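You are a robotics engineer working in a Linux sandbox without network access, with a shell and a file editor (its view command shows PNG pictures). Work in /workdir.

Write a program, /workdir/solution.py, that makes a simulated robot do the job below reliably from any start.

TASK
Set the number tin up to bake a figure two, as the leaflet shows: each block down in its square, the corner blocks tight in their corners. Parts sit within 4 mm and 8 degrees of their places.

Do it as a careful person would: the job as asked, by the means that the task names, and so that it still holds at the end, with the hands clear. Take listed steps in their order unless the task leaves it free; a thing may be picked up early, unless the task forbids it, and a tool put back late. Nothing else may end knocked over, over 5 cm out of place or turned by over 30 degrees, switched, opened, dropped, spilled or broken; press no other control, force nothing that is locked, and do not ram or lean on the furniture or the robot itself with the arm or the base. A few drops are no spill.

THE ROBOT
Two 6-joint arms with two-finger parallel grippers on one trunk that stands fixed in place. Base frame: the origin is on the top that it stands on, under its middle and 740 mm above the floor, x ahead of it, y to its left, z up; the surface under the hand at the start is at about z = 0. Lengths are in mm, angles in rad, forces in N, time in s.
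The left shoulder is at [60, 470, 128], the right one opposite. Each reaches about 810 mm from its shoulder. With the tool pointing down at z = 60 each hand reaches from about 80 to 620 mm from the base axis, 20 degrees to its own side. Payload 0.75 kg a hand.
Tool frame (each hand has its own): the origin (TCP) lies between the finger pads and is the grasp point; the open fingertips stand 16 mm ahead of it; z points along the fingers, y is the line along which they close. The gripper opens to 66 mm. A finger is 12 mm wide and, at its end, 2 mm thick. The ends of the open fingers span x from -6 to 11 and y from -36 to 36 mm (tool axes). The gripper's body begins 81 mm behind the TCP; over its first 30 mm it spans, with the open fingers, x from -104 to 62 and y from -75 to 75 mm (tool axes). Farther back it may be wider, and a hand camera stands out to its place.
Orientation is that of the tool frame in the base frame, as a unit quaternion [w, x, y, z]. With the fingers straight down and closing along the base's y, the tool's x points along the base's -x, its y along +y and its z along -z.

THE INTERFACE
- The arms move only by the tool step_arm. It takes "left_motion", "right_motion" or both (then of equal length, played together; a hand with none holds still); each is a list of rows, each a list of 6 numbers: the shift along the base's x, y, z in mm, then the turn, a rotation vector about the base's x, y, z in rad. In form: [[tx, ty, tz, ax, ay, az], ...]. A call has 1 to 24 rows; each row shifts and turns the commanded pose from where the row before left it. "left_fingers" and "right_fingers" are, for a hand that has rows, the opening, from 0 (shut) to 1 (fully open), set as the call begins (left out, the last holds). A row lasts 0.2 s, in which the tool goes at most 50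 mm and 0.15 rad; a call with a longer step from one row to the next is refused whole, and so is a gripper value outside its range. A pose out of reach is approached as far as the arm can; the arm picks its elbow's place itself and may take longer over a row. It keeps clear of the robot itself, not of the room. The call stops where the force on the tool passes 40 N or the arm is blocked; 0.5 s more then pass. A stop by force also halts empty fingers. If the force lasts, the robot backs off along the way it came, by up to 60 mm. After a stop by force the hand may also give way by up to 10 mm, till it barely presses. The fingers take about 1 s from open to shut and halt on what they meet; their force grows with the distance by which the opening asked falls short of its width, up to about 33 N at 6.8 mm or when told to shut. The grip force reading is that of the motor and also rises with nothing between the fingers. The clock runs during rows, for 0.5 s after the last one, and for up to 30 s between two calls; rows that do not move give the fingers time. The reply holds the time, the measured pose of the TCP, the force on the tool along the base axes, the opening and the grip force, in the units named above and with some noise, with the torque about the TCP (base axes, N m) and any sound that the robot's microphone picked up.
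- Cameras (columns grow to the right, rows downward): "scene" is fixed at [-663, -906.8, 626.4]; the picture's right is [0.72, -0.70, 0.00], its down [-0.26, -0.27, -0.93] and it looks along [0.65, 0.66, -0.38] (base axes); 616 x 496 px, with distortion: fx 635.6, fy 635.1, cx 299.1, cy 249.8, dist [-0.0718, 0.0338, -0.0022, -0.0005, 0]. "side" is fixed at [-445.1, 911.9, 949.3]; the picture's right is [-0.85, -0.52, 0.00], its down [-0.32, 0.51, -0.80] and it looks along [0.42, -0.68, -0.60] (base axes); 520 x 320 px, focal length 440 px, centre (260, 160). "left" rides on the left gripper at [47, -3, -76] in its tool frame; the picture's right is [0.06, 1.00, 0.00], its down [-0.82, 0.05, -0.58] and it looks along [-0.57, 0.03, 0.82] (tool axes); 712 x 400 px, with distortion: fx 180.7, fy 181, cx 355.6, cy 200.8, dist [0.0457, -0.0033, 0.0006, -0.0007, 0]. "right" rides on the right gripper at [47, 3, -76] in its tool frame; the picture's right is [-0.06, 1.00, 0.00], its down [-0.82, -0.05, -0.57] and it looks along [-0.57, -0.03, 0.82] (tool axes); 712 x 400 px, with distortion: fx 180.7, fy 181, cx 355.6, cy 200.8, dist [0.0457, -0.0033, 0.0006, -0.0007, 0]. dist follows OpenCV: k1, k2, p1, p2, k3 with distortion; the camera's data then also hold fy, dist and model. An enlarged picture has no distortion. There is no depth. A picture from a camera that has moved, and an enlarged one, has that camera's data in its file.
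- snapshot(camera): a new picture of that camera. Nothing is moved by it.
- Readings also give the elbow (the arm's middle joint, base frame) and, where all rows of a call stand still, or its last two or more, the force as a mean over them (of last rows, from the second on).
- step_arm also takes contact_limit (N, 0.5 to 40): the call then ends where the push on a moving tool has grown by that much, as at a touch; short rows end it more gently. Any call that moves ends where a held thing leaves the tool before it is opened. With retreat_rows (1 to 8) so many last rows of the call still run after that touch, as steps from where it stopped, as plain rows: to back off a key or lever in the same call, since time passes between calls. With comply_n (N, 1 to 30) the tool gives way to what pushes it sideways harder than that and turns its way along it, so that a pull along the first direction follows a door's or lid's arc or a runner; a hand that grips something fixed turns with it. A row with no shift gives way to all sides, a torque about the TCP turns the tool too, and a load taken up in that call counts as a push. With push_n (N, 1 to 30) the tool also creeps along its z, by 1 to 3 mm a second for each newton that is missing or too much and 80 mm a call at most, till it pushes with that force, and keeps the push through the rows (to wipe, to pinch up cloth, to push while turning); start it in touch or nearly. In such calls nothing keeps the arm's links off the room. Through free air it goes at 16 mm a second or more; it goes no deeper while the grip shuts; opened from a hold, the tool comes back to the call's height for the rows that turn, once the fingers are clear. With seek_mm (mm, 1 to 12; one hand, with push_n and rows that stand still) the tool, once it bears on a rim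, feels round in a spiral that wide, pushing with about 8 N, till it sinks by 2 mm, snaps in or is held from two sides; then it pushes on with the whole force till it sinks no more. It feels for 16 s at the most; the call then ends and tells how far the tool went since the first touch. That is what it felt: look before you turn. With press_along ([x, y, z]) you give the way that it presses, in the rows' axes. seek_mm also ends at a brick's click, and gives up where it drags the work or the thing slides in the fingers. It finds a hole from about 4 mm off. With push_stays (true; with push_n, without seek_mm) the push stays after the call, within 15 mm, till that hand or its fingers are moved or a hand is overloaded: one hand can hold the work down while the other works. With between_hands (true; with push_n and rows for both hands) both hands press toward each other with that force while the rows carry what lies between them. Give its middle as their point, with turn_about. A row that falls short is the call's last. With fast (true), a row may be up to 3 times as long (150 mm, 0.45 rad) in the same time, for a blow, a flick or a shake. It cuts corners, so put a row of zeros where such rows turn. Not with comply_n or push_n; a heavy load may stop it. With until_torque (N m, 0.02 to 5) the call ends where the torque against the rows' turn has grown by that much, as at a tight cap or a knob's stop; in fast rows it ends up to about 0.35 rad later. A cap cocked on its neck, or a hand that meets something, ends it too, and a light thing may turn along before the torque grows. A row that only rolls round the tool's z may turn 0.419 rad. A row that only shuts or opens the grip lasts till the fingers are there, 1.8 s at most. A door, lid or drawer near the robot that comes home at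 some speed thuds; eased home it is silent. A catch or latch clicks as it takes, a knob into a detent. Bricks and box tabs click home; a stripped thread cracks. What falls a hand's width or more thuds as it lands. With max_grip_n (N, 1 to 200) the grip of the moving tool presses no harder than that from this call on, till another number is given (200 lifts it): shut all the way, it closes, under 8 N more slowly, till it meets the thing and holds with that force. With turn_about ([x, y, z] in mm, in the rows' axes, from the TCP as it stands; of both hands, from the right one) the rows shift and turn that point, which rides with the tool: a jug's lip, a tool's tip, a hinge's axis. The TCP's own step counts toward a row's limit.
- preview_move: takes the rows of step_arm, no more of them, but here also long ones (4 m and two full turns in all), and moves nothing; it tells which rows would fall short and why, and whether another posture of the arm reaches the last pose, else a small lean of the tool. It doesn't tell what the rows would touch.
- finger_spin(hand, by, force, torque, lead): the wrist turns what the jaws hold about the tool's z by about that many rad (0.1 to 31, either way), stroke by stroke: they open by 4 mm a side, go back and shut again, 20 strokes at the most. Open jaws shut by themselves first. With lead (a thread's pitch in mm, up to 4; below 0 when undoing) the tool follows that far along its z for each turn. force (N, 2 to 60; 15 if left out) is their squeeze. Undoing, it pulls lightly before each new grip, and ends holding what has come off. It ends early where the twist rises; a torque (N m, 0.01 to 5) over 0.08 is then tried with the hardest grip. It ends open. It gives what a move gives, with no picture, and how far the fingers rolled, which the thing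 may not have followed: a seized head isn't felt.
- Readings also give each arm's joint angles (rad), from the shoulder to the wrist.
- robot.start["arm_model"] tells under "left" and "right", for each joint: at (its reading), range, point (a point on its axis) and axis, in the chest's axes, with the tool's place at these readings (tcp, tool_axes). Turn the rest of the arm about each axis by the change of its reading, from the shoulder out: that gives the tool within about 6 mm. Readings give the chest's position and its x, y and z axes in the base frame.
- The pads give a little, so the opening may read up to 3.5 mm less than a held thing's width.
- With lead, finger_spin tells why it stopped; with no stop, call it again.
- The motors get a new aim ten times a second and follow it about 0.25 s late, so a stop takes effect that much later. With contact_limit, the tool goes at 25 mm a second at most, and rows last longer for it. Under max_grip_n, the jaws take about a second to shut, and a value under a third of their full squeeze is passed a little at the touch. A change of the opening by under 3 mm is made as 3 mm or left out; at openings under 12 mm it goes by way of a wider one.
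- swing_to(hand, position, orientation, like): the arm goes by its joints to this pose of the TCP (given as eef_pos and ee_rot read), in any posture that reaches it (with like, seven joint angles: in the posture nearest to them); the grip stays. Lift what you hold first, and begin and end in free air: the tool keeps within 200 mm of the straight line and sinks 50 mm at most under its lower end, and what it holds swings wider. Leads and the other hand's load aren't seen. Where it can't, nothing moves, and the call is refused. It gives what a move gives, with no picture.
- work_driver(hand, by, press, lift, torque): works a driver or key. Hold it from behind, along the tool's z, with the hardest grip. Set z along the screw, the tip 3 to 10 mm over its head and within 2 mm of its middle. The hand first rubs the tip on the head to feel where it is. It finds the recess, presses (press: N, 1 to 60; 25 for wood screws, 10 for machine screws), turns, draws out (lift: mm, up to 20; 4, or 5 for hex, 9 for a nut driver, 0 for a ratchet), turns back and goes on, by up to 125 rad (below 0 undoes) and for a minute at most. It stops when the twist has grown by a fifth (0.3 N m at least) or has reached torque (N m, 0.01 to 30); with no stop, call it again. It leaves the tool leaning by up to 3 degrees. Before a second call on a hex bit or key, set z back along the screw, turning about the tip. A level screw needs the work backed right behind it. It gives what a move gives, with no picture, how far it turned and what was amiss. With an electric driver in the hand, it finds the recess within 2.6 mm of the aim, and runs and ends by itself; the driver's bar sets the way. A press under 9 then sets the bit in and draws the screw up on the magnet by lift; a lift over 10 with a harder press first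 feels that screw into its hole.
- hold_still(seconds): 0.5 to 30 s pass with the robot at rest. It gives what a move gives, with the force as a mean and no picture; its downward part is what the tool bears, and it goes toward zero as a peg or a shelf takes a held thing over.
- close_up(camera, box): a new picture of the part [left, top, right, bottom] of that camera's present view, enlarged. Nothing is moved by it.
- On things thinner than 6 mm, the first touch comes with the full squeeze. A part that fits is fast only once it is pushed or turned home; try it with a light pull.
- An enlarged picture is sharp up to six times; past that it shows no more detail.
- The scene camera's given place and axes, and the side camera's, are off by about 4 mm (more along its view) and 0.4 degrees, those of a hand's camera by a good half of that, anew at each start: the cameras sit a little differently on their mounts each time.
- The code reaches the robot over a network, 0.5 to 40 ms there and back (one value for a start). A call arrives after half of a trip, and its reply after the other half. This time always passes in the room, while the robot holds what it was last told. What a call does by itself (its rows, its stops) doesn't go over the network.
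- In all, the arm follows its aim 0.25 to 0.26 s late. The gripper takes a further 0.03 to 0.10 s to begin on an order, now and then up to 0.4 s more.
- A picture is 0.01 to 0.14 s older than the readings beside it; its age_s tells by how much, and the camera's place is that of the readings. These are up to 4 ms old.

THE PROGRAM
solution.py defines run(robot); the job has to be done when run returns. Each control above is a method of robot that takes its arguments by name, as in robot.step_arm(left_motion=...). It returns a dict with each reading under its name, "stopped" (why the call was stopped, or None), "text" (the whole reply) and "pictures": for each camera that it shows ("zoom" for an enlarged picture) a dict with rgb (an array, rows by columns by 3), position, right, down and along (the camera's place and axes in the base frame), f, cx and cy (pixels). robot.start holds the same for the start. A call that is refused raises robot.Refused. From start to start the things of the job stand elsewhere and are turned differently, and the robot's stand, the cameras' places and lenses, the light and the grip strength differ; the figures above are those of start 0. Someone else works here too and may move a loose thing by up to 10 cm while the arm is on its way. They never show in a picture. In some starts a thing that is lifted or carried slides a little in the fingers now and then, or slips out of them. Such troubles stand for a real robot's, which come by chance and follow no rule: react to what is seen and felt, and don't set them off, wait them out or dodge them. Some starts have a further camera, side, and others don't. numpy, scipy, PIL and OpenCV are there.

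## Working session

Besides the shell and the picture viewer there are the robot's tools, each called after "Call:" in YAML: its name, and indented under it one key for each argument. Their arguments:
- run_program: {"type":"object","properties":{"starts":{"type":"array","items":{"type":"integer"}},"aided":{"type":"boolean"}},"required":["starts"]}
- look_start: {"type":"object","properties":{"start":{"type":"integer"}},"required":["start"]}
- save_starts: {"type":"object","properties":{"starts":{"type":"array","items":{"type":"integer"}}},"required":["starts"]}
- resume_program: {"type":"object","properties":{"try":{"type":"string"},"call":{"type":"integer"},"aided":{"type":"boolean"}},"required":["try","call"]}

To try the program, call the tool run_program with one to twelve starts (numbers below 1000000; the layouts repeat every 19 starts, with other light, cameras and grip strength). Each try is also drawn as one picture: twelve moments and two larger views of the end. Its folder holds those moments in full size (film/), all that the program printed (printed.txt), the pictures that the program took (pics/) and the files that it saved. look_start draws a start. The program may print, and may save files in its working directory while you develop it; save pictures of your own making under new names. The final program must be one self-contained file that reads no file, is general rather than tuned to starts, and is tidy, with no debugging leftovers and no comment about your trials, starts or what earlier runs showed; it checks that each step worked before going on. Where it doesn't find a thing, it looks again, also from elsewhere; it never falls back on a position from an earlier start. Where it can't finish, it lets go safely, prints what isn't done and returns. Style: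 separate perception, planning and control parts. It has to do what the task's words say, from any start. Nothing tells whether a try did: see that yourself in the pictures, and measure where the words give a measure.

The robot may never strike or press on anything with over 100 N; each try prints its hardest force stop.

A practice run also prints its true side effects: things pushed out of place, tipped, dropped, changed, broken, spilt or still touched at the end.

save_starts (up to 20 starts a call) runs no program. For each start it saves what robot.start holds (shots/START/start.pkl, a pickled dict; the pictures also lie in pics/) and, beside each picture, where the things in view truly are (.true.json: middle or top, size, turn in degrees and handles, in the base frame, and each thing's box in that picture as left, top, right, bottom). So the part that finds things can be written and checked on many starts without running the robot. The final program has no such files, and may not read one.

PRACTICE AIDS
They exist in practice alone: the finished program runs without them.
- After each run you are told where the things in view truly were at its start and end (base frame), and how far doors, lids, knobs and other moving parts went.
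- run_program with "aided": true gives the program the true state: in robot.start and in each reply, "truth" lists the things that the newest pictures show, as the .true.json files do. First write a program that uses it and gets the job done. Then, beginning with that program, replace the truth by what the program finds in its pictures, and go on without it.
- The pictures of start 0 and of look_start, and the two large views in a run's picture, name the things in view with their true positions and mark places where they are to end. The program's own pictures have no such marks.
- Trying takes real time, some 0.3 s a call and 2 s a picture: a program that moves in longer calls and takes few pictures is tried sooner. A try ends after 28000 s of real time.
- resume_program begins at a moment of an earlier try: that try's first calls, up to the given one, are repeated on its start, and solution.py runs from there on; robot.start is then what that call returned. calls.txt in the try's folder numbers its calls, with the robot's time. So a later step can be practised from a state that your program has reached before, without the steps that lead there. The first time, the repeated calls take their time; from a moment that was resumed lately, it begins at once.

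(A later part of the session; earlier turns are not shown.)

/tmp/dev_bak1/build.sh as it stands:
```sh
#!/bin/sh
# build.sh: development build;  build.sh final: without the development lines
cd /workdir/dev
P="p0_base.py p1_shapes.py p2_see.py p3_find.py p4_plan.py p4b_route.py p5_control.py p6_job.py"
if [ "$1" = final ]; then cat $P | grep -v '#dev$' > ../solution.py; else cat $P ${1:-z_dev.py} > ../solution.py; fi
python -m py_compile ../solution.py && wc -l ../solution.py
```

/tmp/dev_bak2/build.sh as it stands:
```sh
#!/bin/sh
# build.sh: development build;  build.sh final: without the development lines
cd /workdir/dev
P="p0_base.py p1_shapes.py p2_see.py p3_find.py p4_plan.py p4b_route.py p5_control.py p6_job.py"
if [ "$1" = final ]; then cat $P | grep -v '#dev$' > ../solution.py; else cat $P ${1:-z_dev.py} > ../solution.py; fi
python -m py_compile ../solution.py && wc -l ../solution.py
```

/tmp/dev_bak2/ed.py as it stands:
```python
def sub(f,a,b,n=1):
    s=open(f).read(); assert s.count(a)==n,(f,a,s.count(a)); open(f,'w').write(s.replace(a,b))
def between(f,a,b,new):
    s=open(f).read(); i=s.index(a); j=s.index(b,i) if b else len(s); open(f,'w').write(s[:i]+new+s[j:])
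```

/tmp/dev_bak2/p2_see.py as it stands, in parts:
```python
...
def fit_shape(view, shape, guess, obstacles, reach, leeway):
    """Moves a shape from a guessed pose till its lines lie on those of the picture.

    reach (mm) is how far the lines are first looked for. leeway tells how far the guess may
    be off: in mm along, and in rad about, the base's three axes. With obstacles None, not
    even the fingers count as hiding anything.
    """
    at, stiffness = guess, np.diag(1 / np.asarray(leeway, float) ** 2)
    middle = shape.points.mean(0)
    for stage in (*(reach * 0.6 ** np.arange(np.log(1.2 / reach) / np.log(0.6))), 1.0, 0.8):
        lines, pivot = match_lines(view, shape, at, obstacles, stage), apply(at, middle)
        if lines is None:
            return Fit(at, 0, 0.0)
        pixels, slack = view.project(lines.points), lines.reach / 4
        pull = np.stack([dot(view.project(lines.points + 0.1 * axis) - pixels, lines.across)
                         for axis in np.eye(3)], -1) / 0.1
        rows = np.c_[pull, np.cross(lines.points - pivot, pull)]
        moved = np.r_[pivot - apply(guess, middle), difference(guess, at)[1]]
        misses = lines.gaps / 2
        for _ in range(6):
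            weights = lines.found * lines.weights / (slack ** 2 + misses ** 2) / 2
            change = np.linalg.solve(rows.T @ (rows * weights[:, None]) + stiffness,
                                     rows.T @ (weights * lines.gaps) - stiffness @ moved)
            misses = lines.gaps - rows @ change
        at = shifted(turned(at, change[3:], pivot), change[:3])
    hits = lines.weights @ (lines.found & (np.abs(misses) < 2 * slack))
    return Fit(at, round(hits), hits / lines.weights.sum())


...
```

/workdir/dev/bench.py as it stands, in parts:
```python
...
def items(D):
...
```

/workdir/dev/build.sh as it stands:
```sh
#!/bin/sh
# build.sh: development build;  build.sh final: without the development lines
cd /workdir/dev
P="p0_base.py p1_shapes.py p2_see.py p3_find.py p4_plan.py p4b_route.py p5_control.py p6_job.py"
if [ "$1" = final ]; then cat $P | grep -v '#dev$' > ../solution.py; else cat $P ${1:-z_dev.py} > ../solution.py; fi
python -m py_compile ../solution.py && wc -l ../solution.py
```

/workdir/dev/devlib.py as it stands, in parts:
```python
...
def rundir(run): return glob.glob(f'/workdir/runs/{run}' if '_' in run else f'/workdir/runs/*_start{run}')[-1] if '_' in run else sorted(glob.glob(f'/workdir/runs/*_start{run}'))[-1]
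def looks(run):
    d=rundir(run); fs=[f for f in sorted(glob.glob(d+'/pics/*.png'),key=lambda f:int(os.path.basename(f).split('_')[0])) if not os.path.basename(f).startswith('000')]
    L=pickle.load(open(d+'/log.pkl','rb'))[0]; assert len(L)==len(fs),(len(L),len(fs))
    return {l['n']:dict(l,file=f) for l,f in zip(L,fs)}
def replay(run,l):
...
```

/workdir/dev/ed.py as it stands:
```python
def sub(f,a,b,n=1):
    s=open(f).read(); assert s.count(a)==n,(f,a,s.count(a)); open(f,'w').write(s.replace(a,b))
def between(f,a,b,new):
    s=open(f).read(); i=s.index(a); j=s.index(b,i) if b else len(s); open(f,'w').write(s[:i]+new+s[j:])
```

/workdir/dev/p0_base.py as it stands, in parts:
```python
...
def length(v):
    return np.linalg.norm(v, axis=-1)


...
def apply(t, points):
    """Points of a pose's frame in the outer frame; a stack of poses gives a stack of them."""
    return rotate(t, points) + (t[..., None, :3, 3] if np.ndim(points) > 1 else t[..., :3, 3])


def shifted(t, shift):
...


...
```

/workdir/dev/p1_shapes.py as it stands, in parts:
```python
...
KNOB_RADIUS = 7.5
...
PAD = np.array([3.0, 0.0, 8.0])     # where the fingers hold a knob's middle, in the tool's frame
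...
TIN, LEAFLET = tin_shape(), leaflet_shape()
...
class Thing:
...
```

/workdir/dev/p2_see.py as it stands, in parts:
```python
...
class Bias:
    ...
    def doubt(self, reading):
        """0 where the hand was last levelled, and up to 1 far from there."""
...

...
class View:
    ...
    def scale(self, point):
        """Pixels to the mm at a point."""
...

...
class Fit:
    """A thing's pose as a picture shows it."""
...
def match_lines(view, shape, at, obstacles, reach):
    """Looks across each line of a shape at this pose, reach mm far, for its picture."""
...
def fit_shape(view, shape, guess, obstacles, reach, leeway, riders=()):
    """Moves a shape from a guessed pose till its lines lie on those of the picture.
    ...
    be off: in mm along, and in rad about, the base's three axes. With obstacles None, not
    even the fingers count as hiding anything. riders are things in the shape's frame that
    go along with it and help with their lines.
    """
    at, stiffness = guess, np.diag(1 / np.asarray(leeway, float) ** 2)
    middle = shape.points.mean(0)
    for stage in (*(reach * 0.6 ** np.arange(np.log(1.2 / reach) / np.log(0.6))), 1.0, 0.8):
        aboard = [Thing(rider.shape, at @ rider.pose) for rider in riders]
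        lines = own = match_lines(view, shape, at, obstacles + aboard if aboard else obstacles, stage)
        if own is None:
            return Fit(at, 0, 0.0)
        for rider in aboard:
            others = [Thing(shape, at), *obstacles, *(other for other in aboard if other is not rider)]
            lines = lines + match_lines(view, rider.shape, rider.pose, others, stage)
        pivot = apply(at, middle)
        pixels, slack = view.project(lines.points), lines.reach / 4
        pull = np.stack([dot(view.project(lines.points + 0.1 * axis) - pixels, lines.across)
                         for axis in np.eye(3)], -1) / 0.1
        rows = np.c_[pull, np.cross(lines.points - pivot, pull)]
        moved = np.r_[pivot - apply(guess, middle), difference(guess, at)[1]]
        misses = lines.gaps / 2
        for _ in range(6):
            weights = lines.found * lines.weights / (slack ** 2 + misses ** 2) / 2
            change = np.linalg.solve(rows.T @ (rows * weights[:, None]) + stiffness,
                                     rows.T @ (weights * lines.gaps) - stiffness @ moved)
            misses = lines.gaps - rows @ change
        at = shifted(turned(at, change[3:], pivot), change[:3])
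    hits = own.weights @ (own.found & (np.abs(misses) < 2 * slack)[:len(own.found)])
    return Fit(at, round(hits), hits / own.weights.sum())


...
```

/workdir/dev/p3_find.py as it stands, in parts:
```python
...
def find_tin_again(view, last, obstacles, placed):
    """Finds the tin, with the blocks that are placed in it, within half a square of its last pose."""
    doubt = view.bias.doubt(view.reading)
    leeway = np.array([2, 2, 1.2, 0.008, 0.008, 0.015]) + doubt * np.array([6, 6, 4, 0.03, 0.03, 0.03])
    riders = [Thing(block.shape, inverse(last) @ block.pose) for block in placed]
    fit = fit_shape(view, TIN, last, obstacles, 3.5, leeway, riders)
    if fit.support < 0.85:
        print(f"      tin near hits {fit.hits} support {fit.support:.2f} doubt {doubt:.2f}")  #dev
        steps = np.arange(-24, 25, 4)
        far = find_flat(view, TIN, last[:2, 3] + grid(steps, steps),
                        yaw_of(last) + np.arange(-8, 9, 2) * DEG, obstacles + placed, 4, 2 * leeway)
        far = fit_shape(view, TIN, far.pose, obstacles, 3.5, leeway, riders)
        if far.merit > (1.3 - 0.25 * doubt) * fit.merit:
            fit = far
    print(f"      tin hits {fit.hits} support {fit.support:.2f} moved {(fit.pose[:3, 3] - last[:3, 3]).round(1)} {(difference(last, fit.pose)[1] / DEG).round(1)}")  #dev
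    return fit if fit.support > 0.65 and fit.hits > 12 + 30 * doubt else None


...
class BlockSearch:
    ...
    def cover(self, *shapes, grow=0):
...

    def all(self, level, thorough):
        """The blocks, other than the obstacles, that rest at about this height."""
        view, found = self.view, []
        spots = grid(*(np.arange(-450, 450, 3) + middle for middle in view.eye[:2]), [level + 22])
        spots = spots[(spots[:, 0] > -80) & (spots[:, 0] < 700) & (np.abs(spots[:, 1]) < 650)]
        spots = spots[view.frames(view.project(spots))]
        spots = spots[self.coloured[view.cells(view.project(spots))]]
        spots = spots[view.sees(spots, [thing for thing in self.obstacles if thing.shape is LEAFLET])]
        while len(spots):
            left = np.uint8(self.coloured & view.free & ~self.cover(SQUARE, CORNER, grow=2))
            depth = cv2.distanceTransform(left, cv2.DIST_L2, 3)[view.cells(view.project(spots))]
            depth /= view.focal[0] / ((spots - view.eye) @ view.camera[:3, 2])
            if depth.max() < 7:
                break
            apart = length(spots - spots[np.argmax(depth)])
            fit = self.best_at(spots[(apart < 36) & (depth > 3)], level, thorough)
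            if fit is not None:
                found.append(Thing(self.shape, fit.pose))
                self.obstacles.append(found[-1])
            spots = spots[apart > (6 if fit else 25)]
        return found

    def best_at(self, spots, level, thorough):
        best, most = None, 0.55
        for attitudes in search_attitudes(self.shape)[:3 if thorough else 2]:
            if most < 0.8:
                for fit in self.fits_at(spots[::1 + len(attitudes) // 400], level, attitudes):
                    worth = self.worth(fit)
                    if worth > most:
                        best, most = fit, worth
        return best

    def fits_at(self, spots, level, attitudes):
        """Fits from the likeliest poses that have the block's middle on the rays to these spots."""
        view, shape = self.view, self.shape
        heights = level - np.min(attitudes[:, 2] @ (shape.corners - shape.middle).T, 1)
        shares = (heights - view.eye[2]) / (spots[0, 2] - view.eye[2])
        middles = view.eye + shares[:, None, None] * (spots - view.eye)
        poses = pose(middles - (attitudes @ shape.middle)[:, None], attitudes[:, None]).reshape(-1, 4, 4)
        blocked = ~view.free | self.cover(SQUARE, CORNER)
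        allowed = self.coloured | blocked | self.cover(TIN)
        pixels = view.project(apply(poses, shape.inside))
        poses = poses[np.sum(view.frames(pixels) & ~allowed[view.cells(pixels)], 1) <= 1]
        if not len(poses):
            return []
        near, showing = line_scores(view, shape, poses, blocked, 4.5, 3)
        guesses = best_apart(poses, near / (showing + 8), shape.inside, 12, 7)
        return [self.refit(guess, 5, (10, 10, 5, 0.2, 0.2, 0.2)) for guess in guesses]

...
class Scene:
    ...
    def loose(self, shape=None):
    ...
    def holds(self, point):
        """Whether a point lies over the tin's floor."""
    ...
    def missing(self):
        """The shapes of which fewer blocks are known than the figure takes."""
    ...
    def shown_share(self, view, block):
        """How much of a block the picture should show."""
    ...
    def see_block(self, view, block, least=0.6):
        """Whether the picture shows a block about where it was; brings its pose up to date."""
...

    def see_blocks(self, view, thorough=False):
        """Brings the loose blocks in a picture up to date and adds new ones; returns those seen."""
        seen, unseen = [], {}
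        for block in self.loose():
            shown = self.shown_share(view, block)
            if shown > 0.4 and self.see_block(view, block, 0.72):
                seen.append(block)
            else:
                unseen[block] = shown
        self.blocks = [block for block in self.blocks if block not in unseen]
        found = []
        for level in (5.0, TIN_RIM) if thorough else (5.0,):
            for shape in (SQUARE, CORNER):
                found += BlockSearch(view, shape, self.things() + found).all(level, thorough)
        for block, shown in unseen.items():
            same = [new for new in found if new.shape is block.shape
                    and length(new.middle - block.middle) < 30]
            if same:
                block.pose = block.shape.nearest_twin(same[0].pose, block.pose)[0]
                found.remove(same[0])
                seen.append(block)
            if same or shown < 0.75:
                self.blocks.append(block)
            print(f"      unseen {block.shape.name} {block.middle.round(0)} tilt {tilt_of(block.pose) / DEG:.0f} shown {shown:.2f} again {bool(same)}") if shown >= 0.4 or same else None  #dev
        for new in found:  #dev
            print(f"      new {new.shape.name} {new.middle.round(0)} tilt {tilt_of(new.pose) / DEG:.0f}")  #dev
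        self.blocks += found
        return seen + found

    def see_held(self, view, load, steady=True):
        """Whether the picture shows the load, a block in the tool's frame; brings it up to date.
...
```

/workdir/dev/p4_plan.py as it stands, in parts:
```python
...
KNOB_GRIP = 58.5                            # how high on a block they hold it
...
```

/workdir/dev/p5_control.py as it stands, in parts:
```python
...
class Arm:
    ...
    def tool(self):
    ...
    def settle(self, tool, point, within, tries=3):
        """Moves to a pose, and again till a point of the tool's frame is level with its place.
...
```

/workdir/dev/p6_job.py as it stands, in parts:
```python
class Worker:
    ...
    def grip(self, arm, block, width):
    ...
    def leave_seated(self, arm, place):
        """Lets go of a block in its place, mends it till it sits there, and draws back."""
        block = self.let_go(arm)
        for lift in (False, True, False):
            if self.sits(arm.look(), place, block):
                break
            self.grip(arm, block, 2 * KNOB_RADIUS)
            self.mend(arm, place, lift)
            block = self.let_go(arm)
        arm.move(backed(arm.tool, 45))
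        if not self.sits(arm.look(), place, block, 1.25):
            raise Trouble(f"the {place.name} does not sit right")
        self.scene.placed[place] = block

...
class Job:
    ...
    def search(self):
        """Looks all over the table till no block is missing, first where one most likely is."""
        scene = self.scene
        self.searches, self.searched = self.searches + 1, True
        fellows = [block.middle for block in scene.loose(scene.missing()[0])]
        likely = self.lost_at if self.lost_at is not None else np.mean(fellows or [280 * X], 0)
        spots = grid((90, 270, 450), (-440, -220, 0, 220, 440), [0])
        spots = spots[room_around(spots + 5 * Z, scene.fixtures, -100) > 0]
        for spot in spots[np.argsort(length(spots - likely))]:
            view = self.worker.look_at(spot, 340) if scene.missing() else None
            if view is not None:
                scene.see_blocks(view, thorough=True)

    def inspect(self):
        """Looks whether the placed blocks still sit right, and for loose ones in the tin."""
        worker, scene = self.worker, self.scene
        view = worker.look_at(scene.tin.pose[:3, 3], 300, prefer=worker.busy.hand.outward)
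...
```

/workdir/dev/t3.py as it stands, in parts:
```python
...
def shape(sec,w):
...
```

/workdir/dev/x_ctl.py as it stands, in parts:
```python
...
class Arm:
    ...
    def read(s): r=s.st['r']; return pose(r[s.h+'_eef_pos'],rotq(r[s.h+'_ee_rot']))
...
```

```bash
cd /workdir/dev; python - <<'E'
from ed import *
sub('p6_job.py','''                break
            self.grip(arm, block, 2 * KNOB_RADIUS)
''','''                break
            knob = apply(block.pose, block.shape.knob + KNOB_GRIP * Z)
            arm.settle(shifted(arm.tool, knob - apply(arm.tool, PAD)), PAD, (1.8, 1.8), 2)
            self.grip(arm, block, 2 * KNOB_RADIUS)
''')
sub('p3_find.py','(np.abs(spots[:, 1]) < 650)]','(np.abs(spots[:, 1]) < 525)]')
sub('p3_find.py','''                    if worth > most:
''','''                    if worth > most and self.stands_out(fit):
''')
sub('p3_find.py','''    def fits_at(self, spots''','''    def stands_out(self, fit):
        """Whether the colour ends round a fit, as it does not on a coloured floor."""
        block = [Thing(self.shape, fit.pose)]
        inner, outer = (self.view.cover(block, round(mm * self.view.scale(block[0].middle))) for mm in (4, 12))
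        around = outer & ~inner & self.view.free & ~self.cover(self.shape, grow=2)
        return np.sum(self.coloured & around) <= 0.6 * around.sum()

    def fits_at(self, spots''')
between('p3_find.py','    def see_blocks(self','        self.blocks = [block for block in self.blocks if block not in unseen]','''    def tells_of(self, view, block):
        """Blocks in the tin are only told apart in a picture that was matched to the tin."""
        among = self.holds(block.middle) or any(length(other.middle - block.middle) < 28
                                                for other in self.placed.values())
        return not among or view.bias.doubt(view.reading) < 0.02

    def see_blocks(self, view, thorough=False):
        """Brings the loose blocks in a picture up to date and adds new ones; returns those seen."""
        seen, unseen = [], {}
        for block in filter(lambda block: self.tells_of(view, block), self.loose()):
            shown = self.shown_share(view, block)
            if shown > 0.4 and self.see_block(view, block, 0.72):
                seen.append(block)
            else:
                unseen[block] = shown
''')
sub('p3_find.py','''        for block, shown in unseen.items():
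''','''        found = [block for block in found if self.tells_of(view, block)]
        for block, shown in unseen.items():
''')
sub('p6_job.py','''                scene.see_blocks(view, thorough=True)

    def inspect''','''                scene.see_blocks(view, thorough=True)
        if scene.missing():
            self.inspect()

    def inspect''')
E
cat t33.py; cat t21.py; grep -n "new corner" /workdir/runs/014_start*/log.txt | awk '{print}' | head -70
```

```text
from t25 import *
C=pickle.load(open('/tmp/seat.pkl','rb')); import collections; R=collections.defaultdict(list); LL={}; t0=time.time()
for c in C:
    if onrib(c) or c['kind'] not in('open','back'): continue
    if c['run'] not in LL: LL[c['run']]=looks(c['run'])
    v,sc,_=replay(c['run'],LL[c['run']][c['n']]); pl=FIGURE_TWO[c['place']]; b=sc.blocks[c['i']]
    if not sc.see_tin(v): say('lost',c['run'],c['n']); continue
    sc.see_block(v,b,0.4); s,r=pl.miss(sc.in_tin(b.pose)); sc.see_seated(v,b,pl.pose); s2,r2=pl.miss(sc.in_tin(b.pose))
    R[c['place']].append((s[2],length(r[:2])/DEG,length(s2[:2]-(c['true'][0]-pl.pose[:3,3])[:2]),length(r2[:2])/DEG))
for k in sorted(R): a=np.array(R[k]); say(k,len(a),'z %.2f+-%.2f tilt %.2f | xy err %.2f max %.1f tilt %.2f'%(a[:,0].mean(),a[:,0].std(),np.sqrt((a[:,1]**2).mean()),np.sqrt((a[:,2]**2).mean()),a[:,2].max(),np.sqrt((a[:,3]**2).mean())))
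say(time.time()-t0)
from devlib import *
ims=[]
for a in sys.argv[1:]:
    run,ns=a.split(':'); L=looks(run)
    for n in map(int,ns.split(',')):
        v,sc,load=replay(run,L[n]); im=canvas(v); held=[]; print('--',a,n,'tool',v.tool[:3,3].round(),L[n]['side'])
        if load:
            sc.see_held(v,load); held=[Thing(load.shape,v.tool@load.pose)]; drawfit(im,v,load.shape,held[0].pose,sc.things())
        if sc.tin:
            draw(im,v,TIN,sc.tin.pose,1,(255,120,0),sc.blocks+held)
            sc.see_tin(v,load); held=[Thing(load.shape,v.tool@load.pose)] if load else []
            drawfit(im,v,TIN,sc.tin.pose,sc.blocks+held)
        cv2.putText(im,f'{run}:{n}',(5,20),0,0.7,(0,255,255),2); ims.append(im)
cv2.imwrite('/tmp/v.png',mont(ims,2))
/workdir/runs/014_start0/log.txt:11:      new corner [367. -96.  13.] tilt 95
/workdir/runs/014_start0/log.txt:13:      new corner [ 385. -306.   32.] tilt 0
/workdir/runs/014_start0/log.txt:14:      new corner [ 309. -213.   33.] tilt 0
/workdir/runs/014_start0/log.txt:19:      new corner [  22. -245.   27.] tilt 2
/workdir/runs/014_start0/log.txt:296:      new corner [ 364. -236.   31.] tilt 1
/workdir/runs/014_start0/log.txt:621:      new corner [374. -75.  15.] tilt 93
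/workdir/runs/014_start0/log.txt:641:      new corner [378. -77.  19.] tilt 92
/workdir/runs/014_start0/log.txt:661:      new corner [377. -74.  16.] tilt 94
/workdir/runs/014_start0/log.txt:681:      new corner [369. -74.  12.] tilt 91
/workdir/runs/014_start0/log.txt:702:      new corner [372. -89.  14.] tilt 92
/workdir/runs/014_start0/log.txt:722:      new corner [368. -88.  16.] tilt 92
/workdir/runs/014_start0/log.txt:723:      new corner [379. 104.  35.] tilt 12
/workdir/runs/014_start1/log.txt:11:      new corner [ 443. -157.   30.] tilt 0
/workdir/runs/014_start1/log.txt:12:      new corner [232. -96.  29.] tilt 11
/workdir/runs/014_start1/log.txt:15:      new corner [ 429. -290.   12.] tilt 89
/workdir/runs/014_start1/log.txt:16:      new corner [ 147. -272.   26.] tilt 1
/workdir/runs/014_start1/log.txt:418:      new corner [ 360. -102.   32.] tilt 1
/workdir/runs/014_start10/log.txt:11:      new corner [ 400. -161.   26.] tilt 1
/workdir/runs/014_start10/log.txt:12:      new corner [423. -65.  31.] tilt 1
/workdir/runs/014_start10/log.txt:13:      new corner [ 279. -107.   33.] tilt 1
/workdir/runs/014_start10/log.txt:16:      new corner [ 202. -296.   28.] tilt 2
/workdir/runs/014_start10/log.txt:583:      new corner [ 216. -261.   23.] tilt 74
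/workdir/runs/014_start11/log.txt:11:      new corner [349. -67.  30.] tilt 19
/workdir/runs/014_start11/log.txt:12:      new corner [ 238. -143.   34.] tilt 0
/workdir/runs/014_start11/log.txt:15:      new corner [ 161. -289.   23.] tilt 12
/workdir/runs/014_start11/log.txt:16:      new corner [ 381. -247.   30.] tilt 13
/workdir/runs/014_start11/log.txt:350:      new corner [ 412. -316.   25.] tilt 1
/workdir/runs/014_start11/log.txt:538:      new corner [ 449. -347.   14.] tilt 92
/workdir/runs/014_start14/log.txt:11:      new corner [ 466. -128.   16.] tilt 91
/workdir/runs/014_start14/log.txt:13:      new corner [ 386. -242.   32.] tilt 0
/workdir/runs/014_start14/log.txt:14:      new corner [ 273. -200.   34.] tilt 1
/workdir/runs/014_start14/log.txt:17:      new corner [ 200. -351.   13.] tilt 90
/workdir/runs/014_start14/log.txt:639:      new corner [ 206. -347.   11.] tilt 91
/workdir/runs/014_start14/log.txt:643:      new corner [ 205. -347.   10.] tilt 91
/workdir/runs/014_start14/log.txt:647:      new corner [ 204. -348.   13.] tilt 91
/workdir/runs/014_start14/log.txt:651:      new corner [ 202. -349.   13.] tilt 91
/workdir/runs/014_start14/log.txt:655:      new corner [ 200. -349.   14.] tilt 91
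/workdir/runs/014_start14/log.txt:656:      new corner [ 534. -599.   31.] tilt 2
/workdir/runs/014_start14/log.txt:667:      new corner [ 640. -601.   30.] tilt 5
/workdir/runs/014_start14/log.txt:668:      new corner [ 201. -355.   20.] tilt 89
/workdir/runs/014_start14/log.txt:669:      new corner [ 363. -604.   29.] tilt 8
/workdir/runs/014_start14/log.txt:670:      new corner [ 474. -578.   75.] tilt 12
/workdir/runs/014_start14/log.txt:671:      new corner [ 575. -559.   88.] tilt 44
/workdir/runs/014_start2/log.txt:11:      new corner [ 404. -111.   11.] tilt 91
/workdir/runs/014_start2/log.txt:12:      new corner [ 286. -127.   36.] tilt 0
/workdir/runs/014_start2/log.txt:16:      new corner [ 347. -260.   34.] tilt 1
/workdir/runs/014_start2/log.txt:17:      new corner [ 223. -235.   36.] tilt 1
/workdir/runs/014_start2/log.txt:256:      new corner [ 238. -129.   33.] tilt 0
/workdir/runs/014_start2/log.txt:582:      new corner [ 409. -112.   16.] tilt 91
/workdir/runs/014_start2/log.txt:664:      new corner [ 405. -111.   10.] tilt 90
/workdir/runs/014_start2/log.txt:742:      new corner [ 405. -111.   12.] tilt 92
/workdir/runs/014_start2/log.txt:746:      new corner [ 405. -112.   11.] tilt 93
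/workdir/runs/014_start2/log.txt:750:      new corner [ 402. -115.    6.] tilt 94
/workdir/runs/014_start2/log.txt:754:      new corner [ 402. -118.    5.] tilt 94
/workdir/runs/014_start2/log.txt:760:      new corner [ 411. -117.   10.] tilt 91
/workdir/runs/014_start2/log.txt:761:      new corner [ 221. -541.   40.] tilt 95
/workdir/runs/014_start2/log.txt:768:      new corner [ 152. -622.   34.] tilt 16
/workdir/runs/014_start2/log.txt:774:      new corner [ 396. -138.    8.] tilt 94
/workdir/runs/014_start2/log.txt:775:      new corner [ 274. -557.   84.] tilt 14
/workdir/runs/014_start5/log.txt:13:      new corner [ 414. -158.   19.] tilt 88
/workdir/runs/014_start5/log.txt:14:      new corner [ 269. -113.   32.] tilt 1
/workdir/runs/014_start5/log.txt:17:      new corner [ 341. -236.   32.] tilt 0
/workdir/runs/014_start5/log.txt:20:      new corner [ 157. -310.    9.] tilt 92
/workdir/runs/014_start5/log.txt:605:      new corner [ 166. -354.   11.] tilt 92
/workdir/runs/014_start5/log.txt:740:      new corner [ 168. -323.   33.] tilt 16
/workdir/runs/014_start5/log.txt:745:      new corner [ 155. -338.    6.] tilt 91
/workdir/runs/014_start5/log.txt:753:      new corner [ 164. -311.   13.] tilt 93
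/workdir/runs/014_start5/log.txt:757:      new corner [ 175. -302.   18.] tilt 95
/workdir/runs/014_start5/log.txt:761:      new corner [ 188. -297.   22.] tilt 95
/workdir/runs/014_start5/log.txt:766:      new corner [ 172. -356.   11.] tilt 92
```

```bash
cd /workdir/dev; python t21.py 014_start10:445; grep -n -A6 "pic 445" /workdir/runs/014_start10/log.txt
```

```text
-- 014_start10:445 445 tool [343. 140.  81.] left
      tin near hits 39 support 0.55 doubt 0.01
      tin hits 39 support 0.55 moved [-0.6  0.  -0.7] [-0.3 -0.1  0.2]
715:    [pic 445]
716-      tin hits 60 support 0.89 moved [ 0.1 -0.  -0. ] [-0.1 -0.1  0.1]
717-        worths [0.72 0.75 0.77 0.78]
718-      seat middle left corner: [ 0.3  0.6 -0.1] [-0.1  0.1 -0.1]
719-    [pic 447]
720-      tin hits 123 support 0.95 moved [-0.5 -1.3 -0.1] [-0.1  0.2 -0.6]
721-        worths [0.79 0.79 0.79 0.79]
```

View /tmp/v.png

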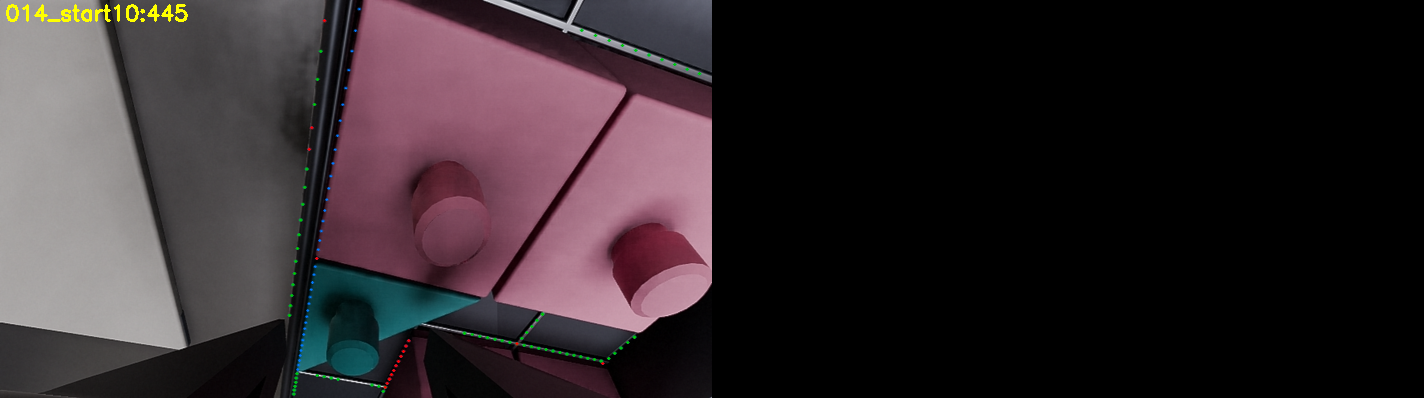

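```bash
cd /workdir/dev; python - <<'E'
from ed import *
sub('p2_see.py','''        lines = own = match_lines(view, shape, at, obstacles + aboard if aboard else obstacles, stage)
        if own is None:
''','''        lines = match_lines(view, shape, at, obstacles + aboard if aboard else obstacles, stage)
        if lines is None:
''')
sub('p2_see.py','''    hits = own.weights @ (own.found & (np.abs(misses) < 2 * slack)[:len(own.found)])
    return Fit(at, round(hits), hits / own.weights.sum())''','''    hits = lines.weights @ (lines.found & (np.abs(misses) < 2 * slack))
    return Fit(at, round(hits), hits / lines.weights.sum())''')
E
cat > t36.py <<'E'
from devlib import *
import builtins,re
say=builtins.print; print=lambda *a,**k:None
import devlib; devlib.print=print
out=[]
for run in sys.argv[1:]:
    L=looks(run); txt=open(rundir(run)+'/log.txt').read().split('    [pic ')[1:]
    for t in txt:
        n=int(t.split(']')[0]); m=re.search(r'tin hits (\d+) support ([\d.]+)',t)
        if not m: continue
        v,sc,load=replay(run,L[n])
        if len(sc.placed)<1: continue
        if load: sc.see_held(v,load)
        held=[Thing(load.shape,v.tool@load.pose)] if load else []
        f=find_tin_again(v,sc.tin.pose,sc.loose()+held,list(sc.placed.values()))
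        out.append((len(sc.placed),float(m[2]),f.support if f else 0))
        if not f or f.support<0.78: say(run,n,m[0],f and (f.hits,round(f.support,2)),len(sc.placed),v.tool[2,3].round())
a=np.array(out)
for k in range(1,9): b=a[a[:,0]==k]; len(b) and say(k,len(b),np.percentile(b[:,1],(0,5,50)).round(2),np.percentile(b[:,2],(0,5,50)).round(2))
E
(python t36.py 014_start10 014_start6 014_start8 > /tmp/a.txt &  python t36.py 014_start11 014_start1 014_start9 > /tmp/b.txt; wait); cat /tmp/a.txt /tmp/b.txt
```

```text
014_start10 349 tin hits 112 support 0.95 (170, np.float64(0.78)) 4 118.0
014_start10 378 tin hits 123 support 0.96 (378, np.float64(0.78)) 5 86.0
014_start10 380 tin hits 114 support 0.97 (311, np.float64(0.76)) 5 77.0
014_start10 386 tin hits 114 support 0.97 (286, np.float64(0.74)) 5 70.0
014_start10 389 tin hits 110 support 0.97 (285, np.float64(0.75)) 5 70.0
014_start10 392 tin hits 119 support 0.95 (301, np.float64(0.73)) 5 75.0
014_start10 401 tin hits 98 support 0.98 (292, np.float64(0.77)) 5 69.0
014_start10 422 tin hits 42 support 0.93 (183, np.float64(0.7)) 6 84.0
014_start10 424 tin hits 32 support 0.97 (180, np.float64(0.74)) 6 79.0
014_start10 430 tin hits 56 support 0.78 (206, np.float64(0.69)) 6 76.0
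014_start10 433 tin hits 39 support 0.86 (206, np.float64(0.72)) 6 76.0
014_start10 436 tin hits 64 support 0.79 (241, np.float64(0.74)) 6 82.0
014_start10 442 tin hits 58 support 0.90 (194, np.float64(0.67)) 6 80.0
014_start10 445 tin hits 60 support 0.89 (224, np.float64(0.67)) 6 81.0
014_start10 447 tin hits 123 support 0.95 (363, np.float64(0.72)) 6 121.0
014_start10 461 tin hits 107 support 0.92 (249, np.float64(0.67)) 7 164.0
014_start10 463 tin hits 84 support 0.90 (196, np.float64(0.67)) 7 128.0
014_start10 515 tin hits 70 support 0.83 (220, np.float64(0.76)) 7 69.0
014_start6 320 tin hits 94 support 0.96 (185, np.float64(0.78)) 6 70.0
014_start8 201 tin hits 33 support 0.76 (96, np.float64(0.77)) 4 78.0
014_start8 210 tin hits 42 support 0.81 (108, np.float64(0.78)) 4 73.0
014_start8 213 tin hits 40 support 0.77 (112, np.float64(0.78)) 4 77.0
014_start8 237 tin hits 44 support 0.86 (105, np.float64(0.76)) 4 82.0
014_start8 242 tin hits 47 support 0.93 (101, np.float64(0.77)) 4 78.0
014_start8 253 tin hits 46 support 0.90 (106, np.float64(0.77)) 4 80.0
014_start8 381 tin hits 98 support 0.94 (226, np.float64(0.77)) 7 72.0
014_start8 384 tin hits 106 support 0.95 (219, np.float64(0.76)) 7 73.0
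1 41 [0.94 0.95 0.97] [0.9  0.91 0.96]
2 27 [0.87 0.94 0.96] [0.82 0.82 0.94]
3 24 [0.93 0.93 0.98] [0.86 0.86 0.89]
4 44 [0.76 0.81 0.97] [0.76 0.77 0.87]
5 30 [0.94 0.95 0.98] [0.73 0.75 0.92]
6 30 [0.78 0.8  0.97] [0.67 0.68 0.81]
7 40 [0.83 0.88 0.94] [0.67 0.76 0.82]
8 3 [0.84 0.85 0.94] [0.84 0.85 0.86]
014_start11 183 tin hits 86 support 0.99 (110, np.float64(0.74)) 4 74.0
014_start1 213 tin hits 122 support 0.95 (202, np.float64(0.72)) 4 71.0
014_start1 336 tin hits 102 support 0.56 None 6 160.0
014_start9 206 tin hits 39 support 0.87 (86, np.float64(0.77)) 4 74.0
014_start9 230 tin hits 31 support 0.74 (77, np.float64(0.69)) 4 83.0
014_start9 282 tin hits 148 support 0.98 (309, np.float64(0.75)) 5 86.0
014_start9 293 tin hits 118 support 0.95 (247, np.float64(0.78)) 5 70.0
014_start9 296 tin hits 116 support 0.98 (266, np.float64(0.78)) 5 74.0
014_start9 301 tin hits 133 support 0.98 (250, np.float64(0.75)) 5 70.0
014_start9 304 tin hits 122 support 0.94 (240, np.float64(0.74)) 5 70.0
014_start9 307 tin hits 135 support 0.97 (265, np.float64(0.75)) 5 74.0
014_start9 311 tin hits 136 support 0.96 (248, np.float64(0.73)) 5 73.0
014_start9 314 tin hits 116 support 0.95 (252, np.float64(0.75)) 5 73.0
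1 31 [0.87 0.92 0.96] [0.92 0.92 0.95]
2 27 [0.91 0.92 0.95] [0.84 0.85 0.93]
3 25 [0.94 0.94 0.98] [0.85 0.85 0.89]
4 48 [0.74 0.82 0.97] [0.69 0.75 0.87]
5 41 [0.85 0.93 0.98] [0.73 0.75 0.89]
6 41 [0.56 0.81 0.96] [0.   0.82 0.86]
7 34 [0.88 0.92 0.97] [0.78 0.8  0.84]
8 3 [0.95 0.95 0.99] [0.9  0.9  0.93]
```

```bash
cd /workdir/dev; python - <<'E'
from ed import *
sub('p2_see.py','''        lines = match_lines(view, shape, at, obstacles + aboard if aboard else obstacles, stage)
        if lines is None:
''','''        lines = own = match_lines(view, shape, at, obstacles + aboard if aboard else obstacles, stage)
        if own is None:
''')
sub('p2_see.py','''    hits = lines.weights @ (lines.found & (np.abs(misses) < 2 * slack))
    return Fit(at, round(hits), hits / lines.weights.sum())''','''    hits = own.weights @ (own.found & (np.abs(misses) < 2 * slack)[:len(own.found)])
    return Fit(at, round(hits), hits / own.weights.sum())''')
sub('p3_find.py','''        far = fit_shape(view, TIN, far.pose, obstacles, 3.5, leeway, riders)
        if far.merit > (1.3 - 0.25 * doubt) * fit.merit:
            fit = far
''','''        for other in (fit_shape(view, TIN, far.pose, obstacles, 3.5, leeway, riders), far):
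            if other.merit > (1.3 - 0.25 * doubt) * fit.merit:
                fit = other
''')
E
(python t36.py 014_start10 014_start6 014_start8 > /tmp/a.txt &  python t36.py 014_start11 014_start1 014_start9 > /tmp/b.txt; wait); cat /tmp/a.txt /tmp/b.txt; ./build.sh
```

```text
014_start10 422 tin hits 42 support 0.93 (48, np.float64(0.66)) 6 84.0
014_start10 430 tin hits 56 support 0.78 (51, np.float64(0.68)) 6 76.0
014_start10 433 tin hits 39 support 0.86 (51, np.float64(0.72)) 6 76.0
014_start10 436 tin hits 64 support 0.79 (60, np.float64(0.72)) 6 82.0
1 41 [0.94 0.95 0.97] [0.94 0.95 0.97]
2 27 [0.87 0.94 0.96] [0.95 0.95 0.96]
3 24 [0.93 0.93 0.98] [0.93 0.93 0.98]
4 44 [0.76 0.81 0.97] [0.85 0.87 0.98]
5 30 [0.94 0.95 0.98] [0.83 0.89 0.98]
6 30 [0.78 0.8  0.97] [0.66 0.7  0.96]
7 40 [0.83 0.88 0.94] [0.85 0.89 0.94]
8 3 [0.84 0.85 0.94] [0.86 0.86 0.94]
014_start1 336 tin hits 102 support 0.56 None 6 160.0
1 31 [0.87 0.92 0.96] [0.92 0.93 0.96]
2 27 [0.91 0.92 0.95] [0.91 0.92 0.95]
3 25 [0.94 0.94 0.98] [0.96 0.96 0.98]
4 48 [0.74 0.82 0.97] [0.78 0.85 0.97]
5 41 [0.85 0.93 0.98] [0.85 0.9  0.97]
6 41 [0.56 0.81 0.96] [0.   0.85 0.97]
7 34 [0.88 0.92 0.97] [0.84 0.89 0.96]
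8 3 [0.95 0.95 0.99] [0.97 0.97 0.99]
2126 ../solution.py
```

```bash
cd /workdir/dev; ./build.sh; tail -5 ../solution.py; ls /workdir/runs | tail -3
```

```text
2126 ../solution.py
    try:
        JOB=Job(robot); JOB.run()
    except Exception: keep(traceback.format_exc()[-900:]); pr(traceback.format_exc())
    keep('calls',robot.n,'looks',len(LOOKS),'real s',round(time.time()-t0))
    pickle.dump((LOOKS,robot.moves),open('log.pkl','wb'))
014_start6
014_start8
014_start9
```

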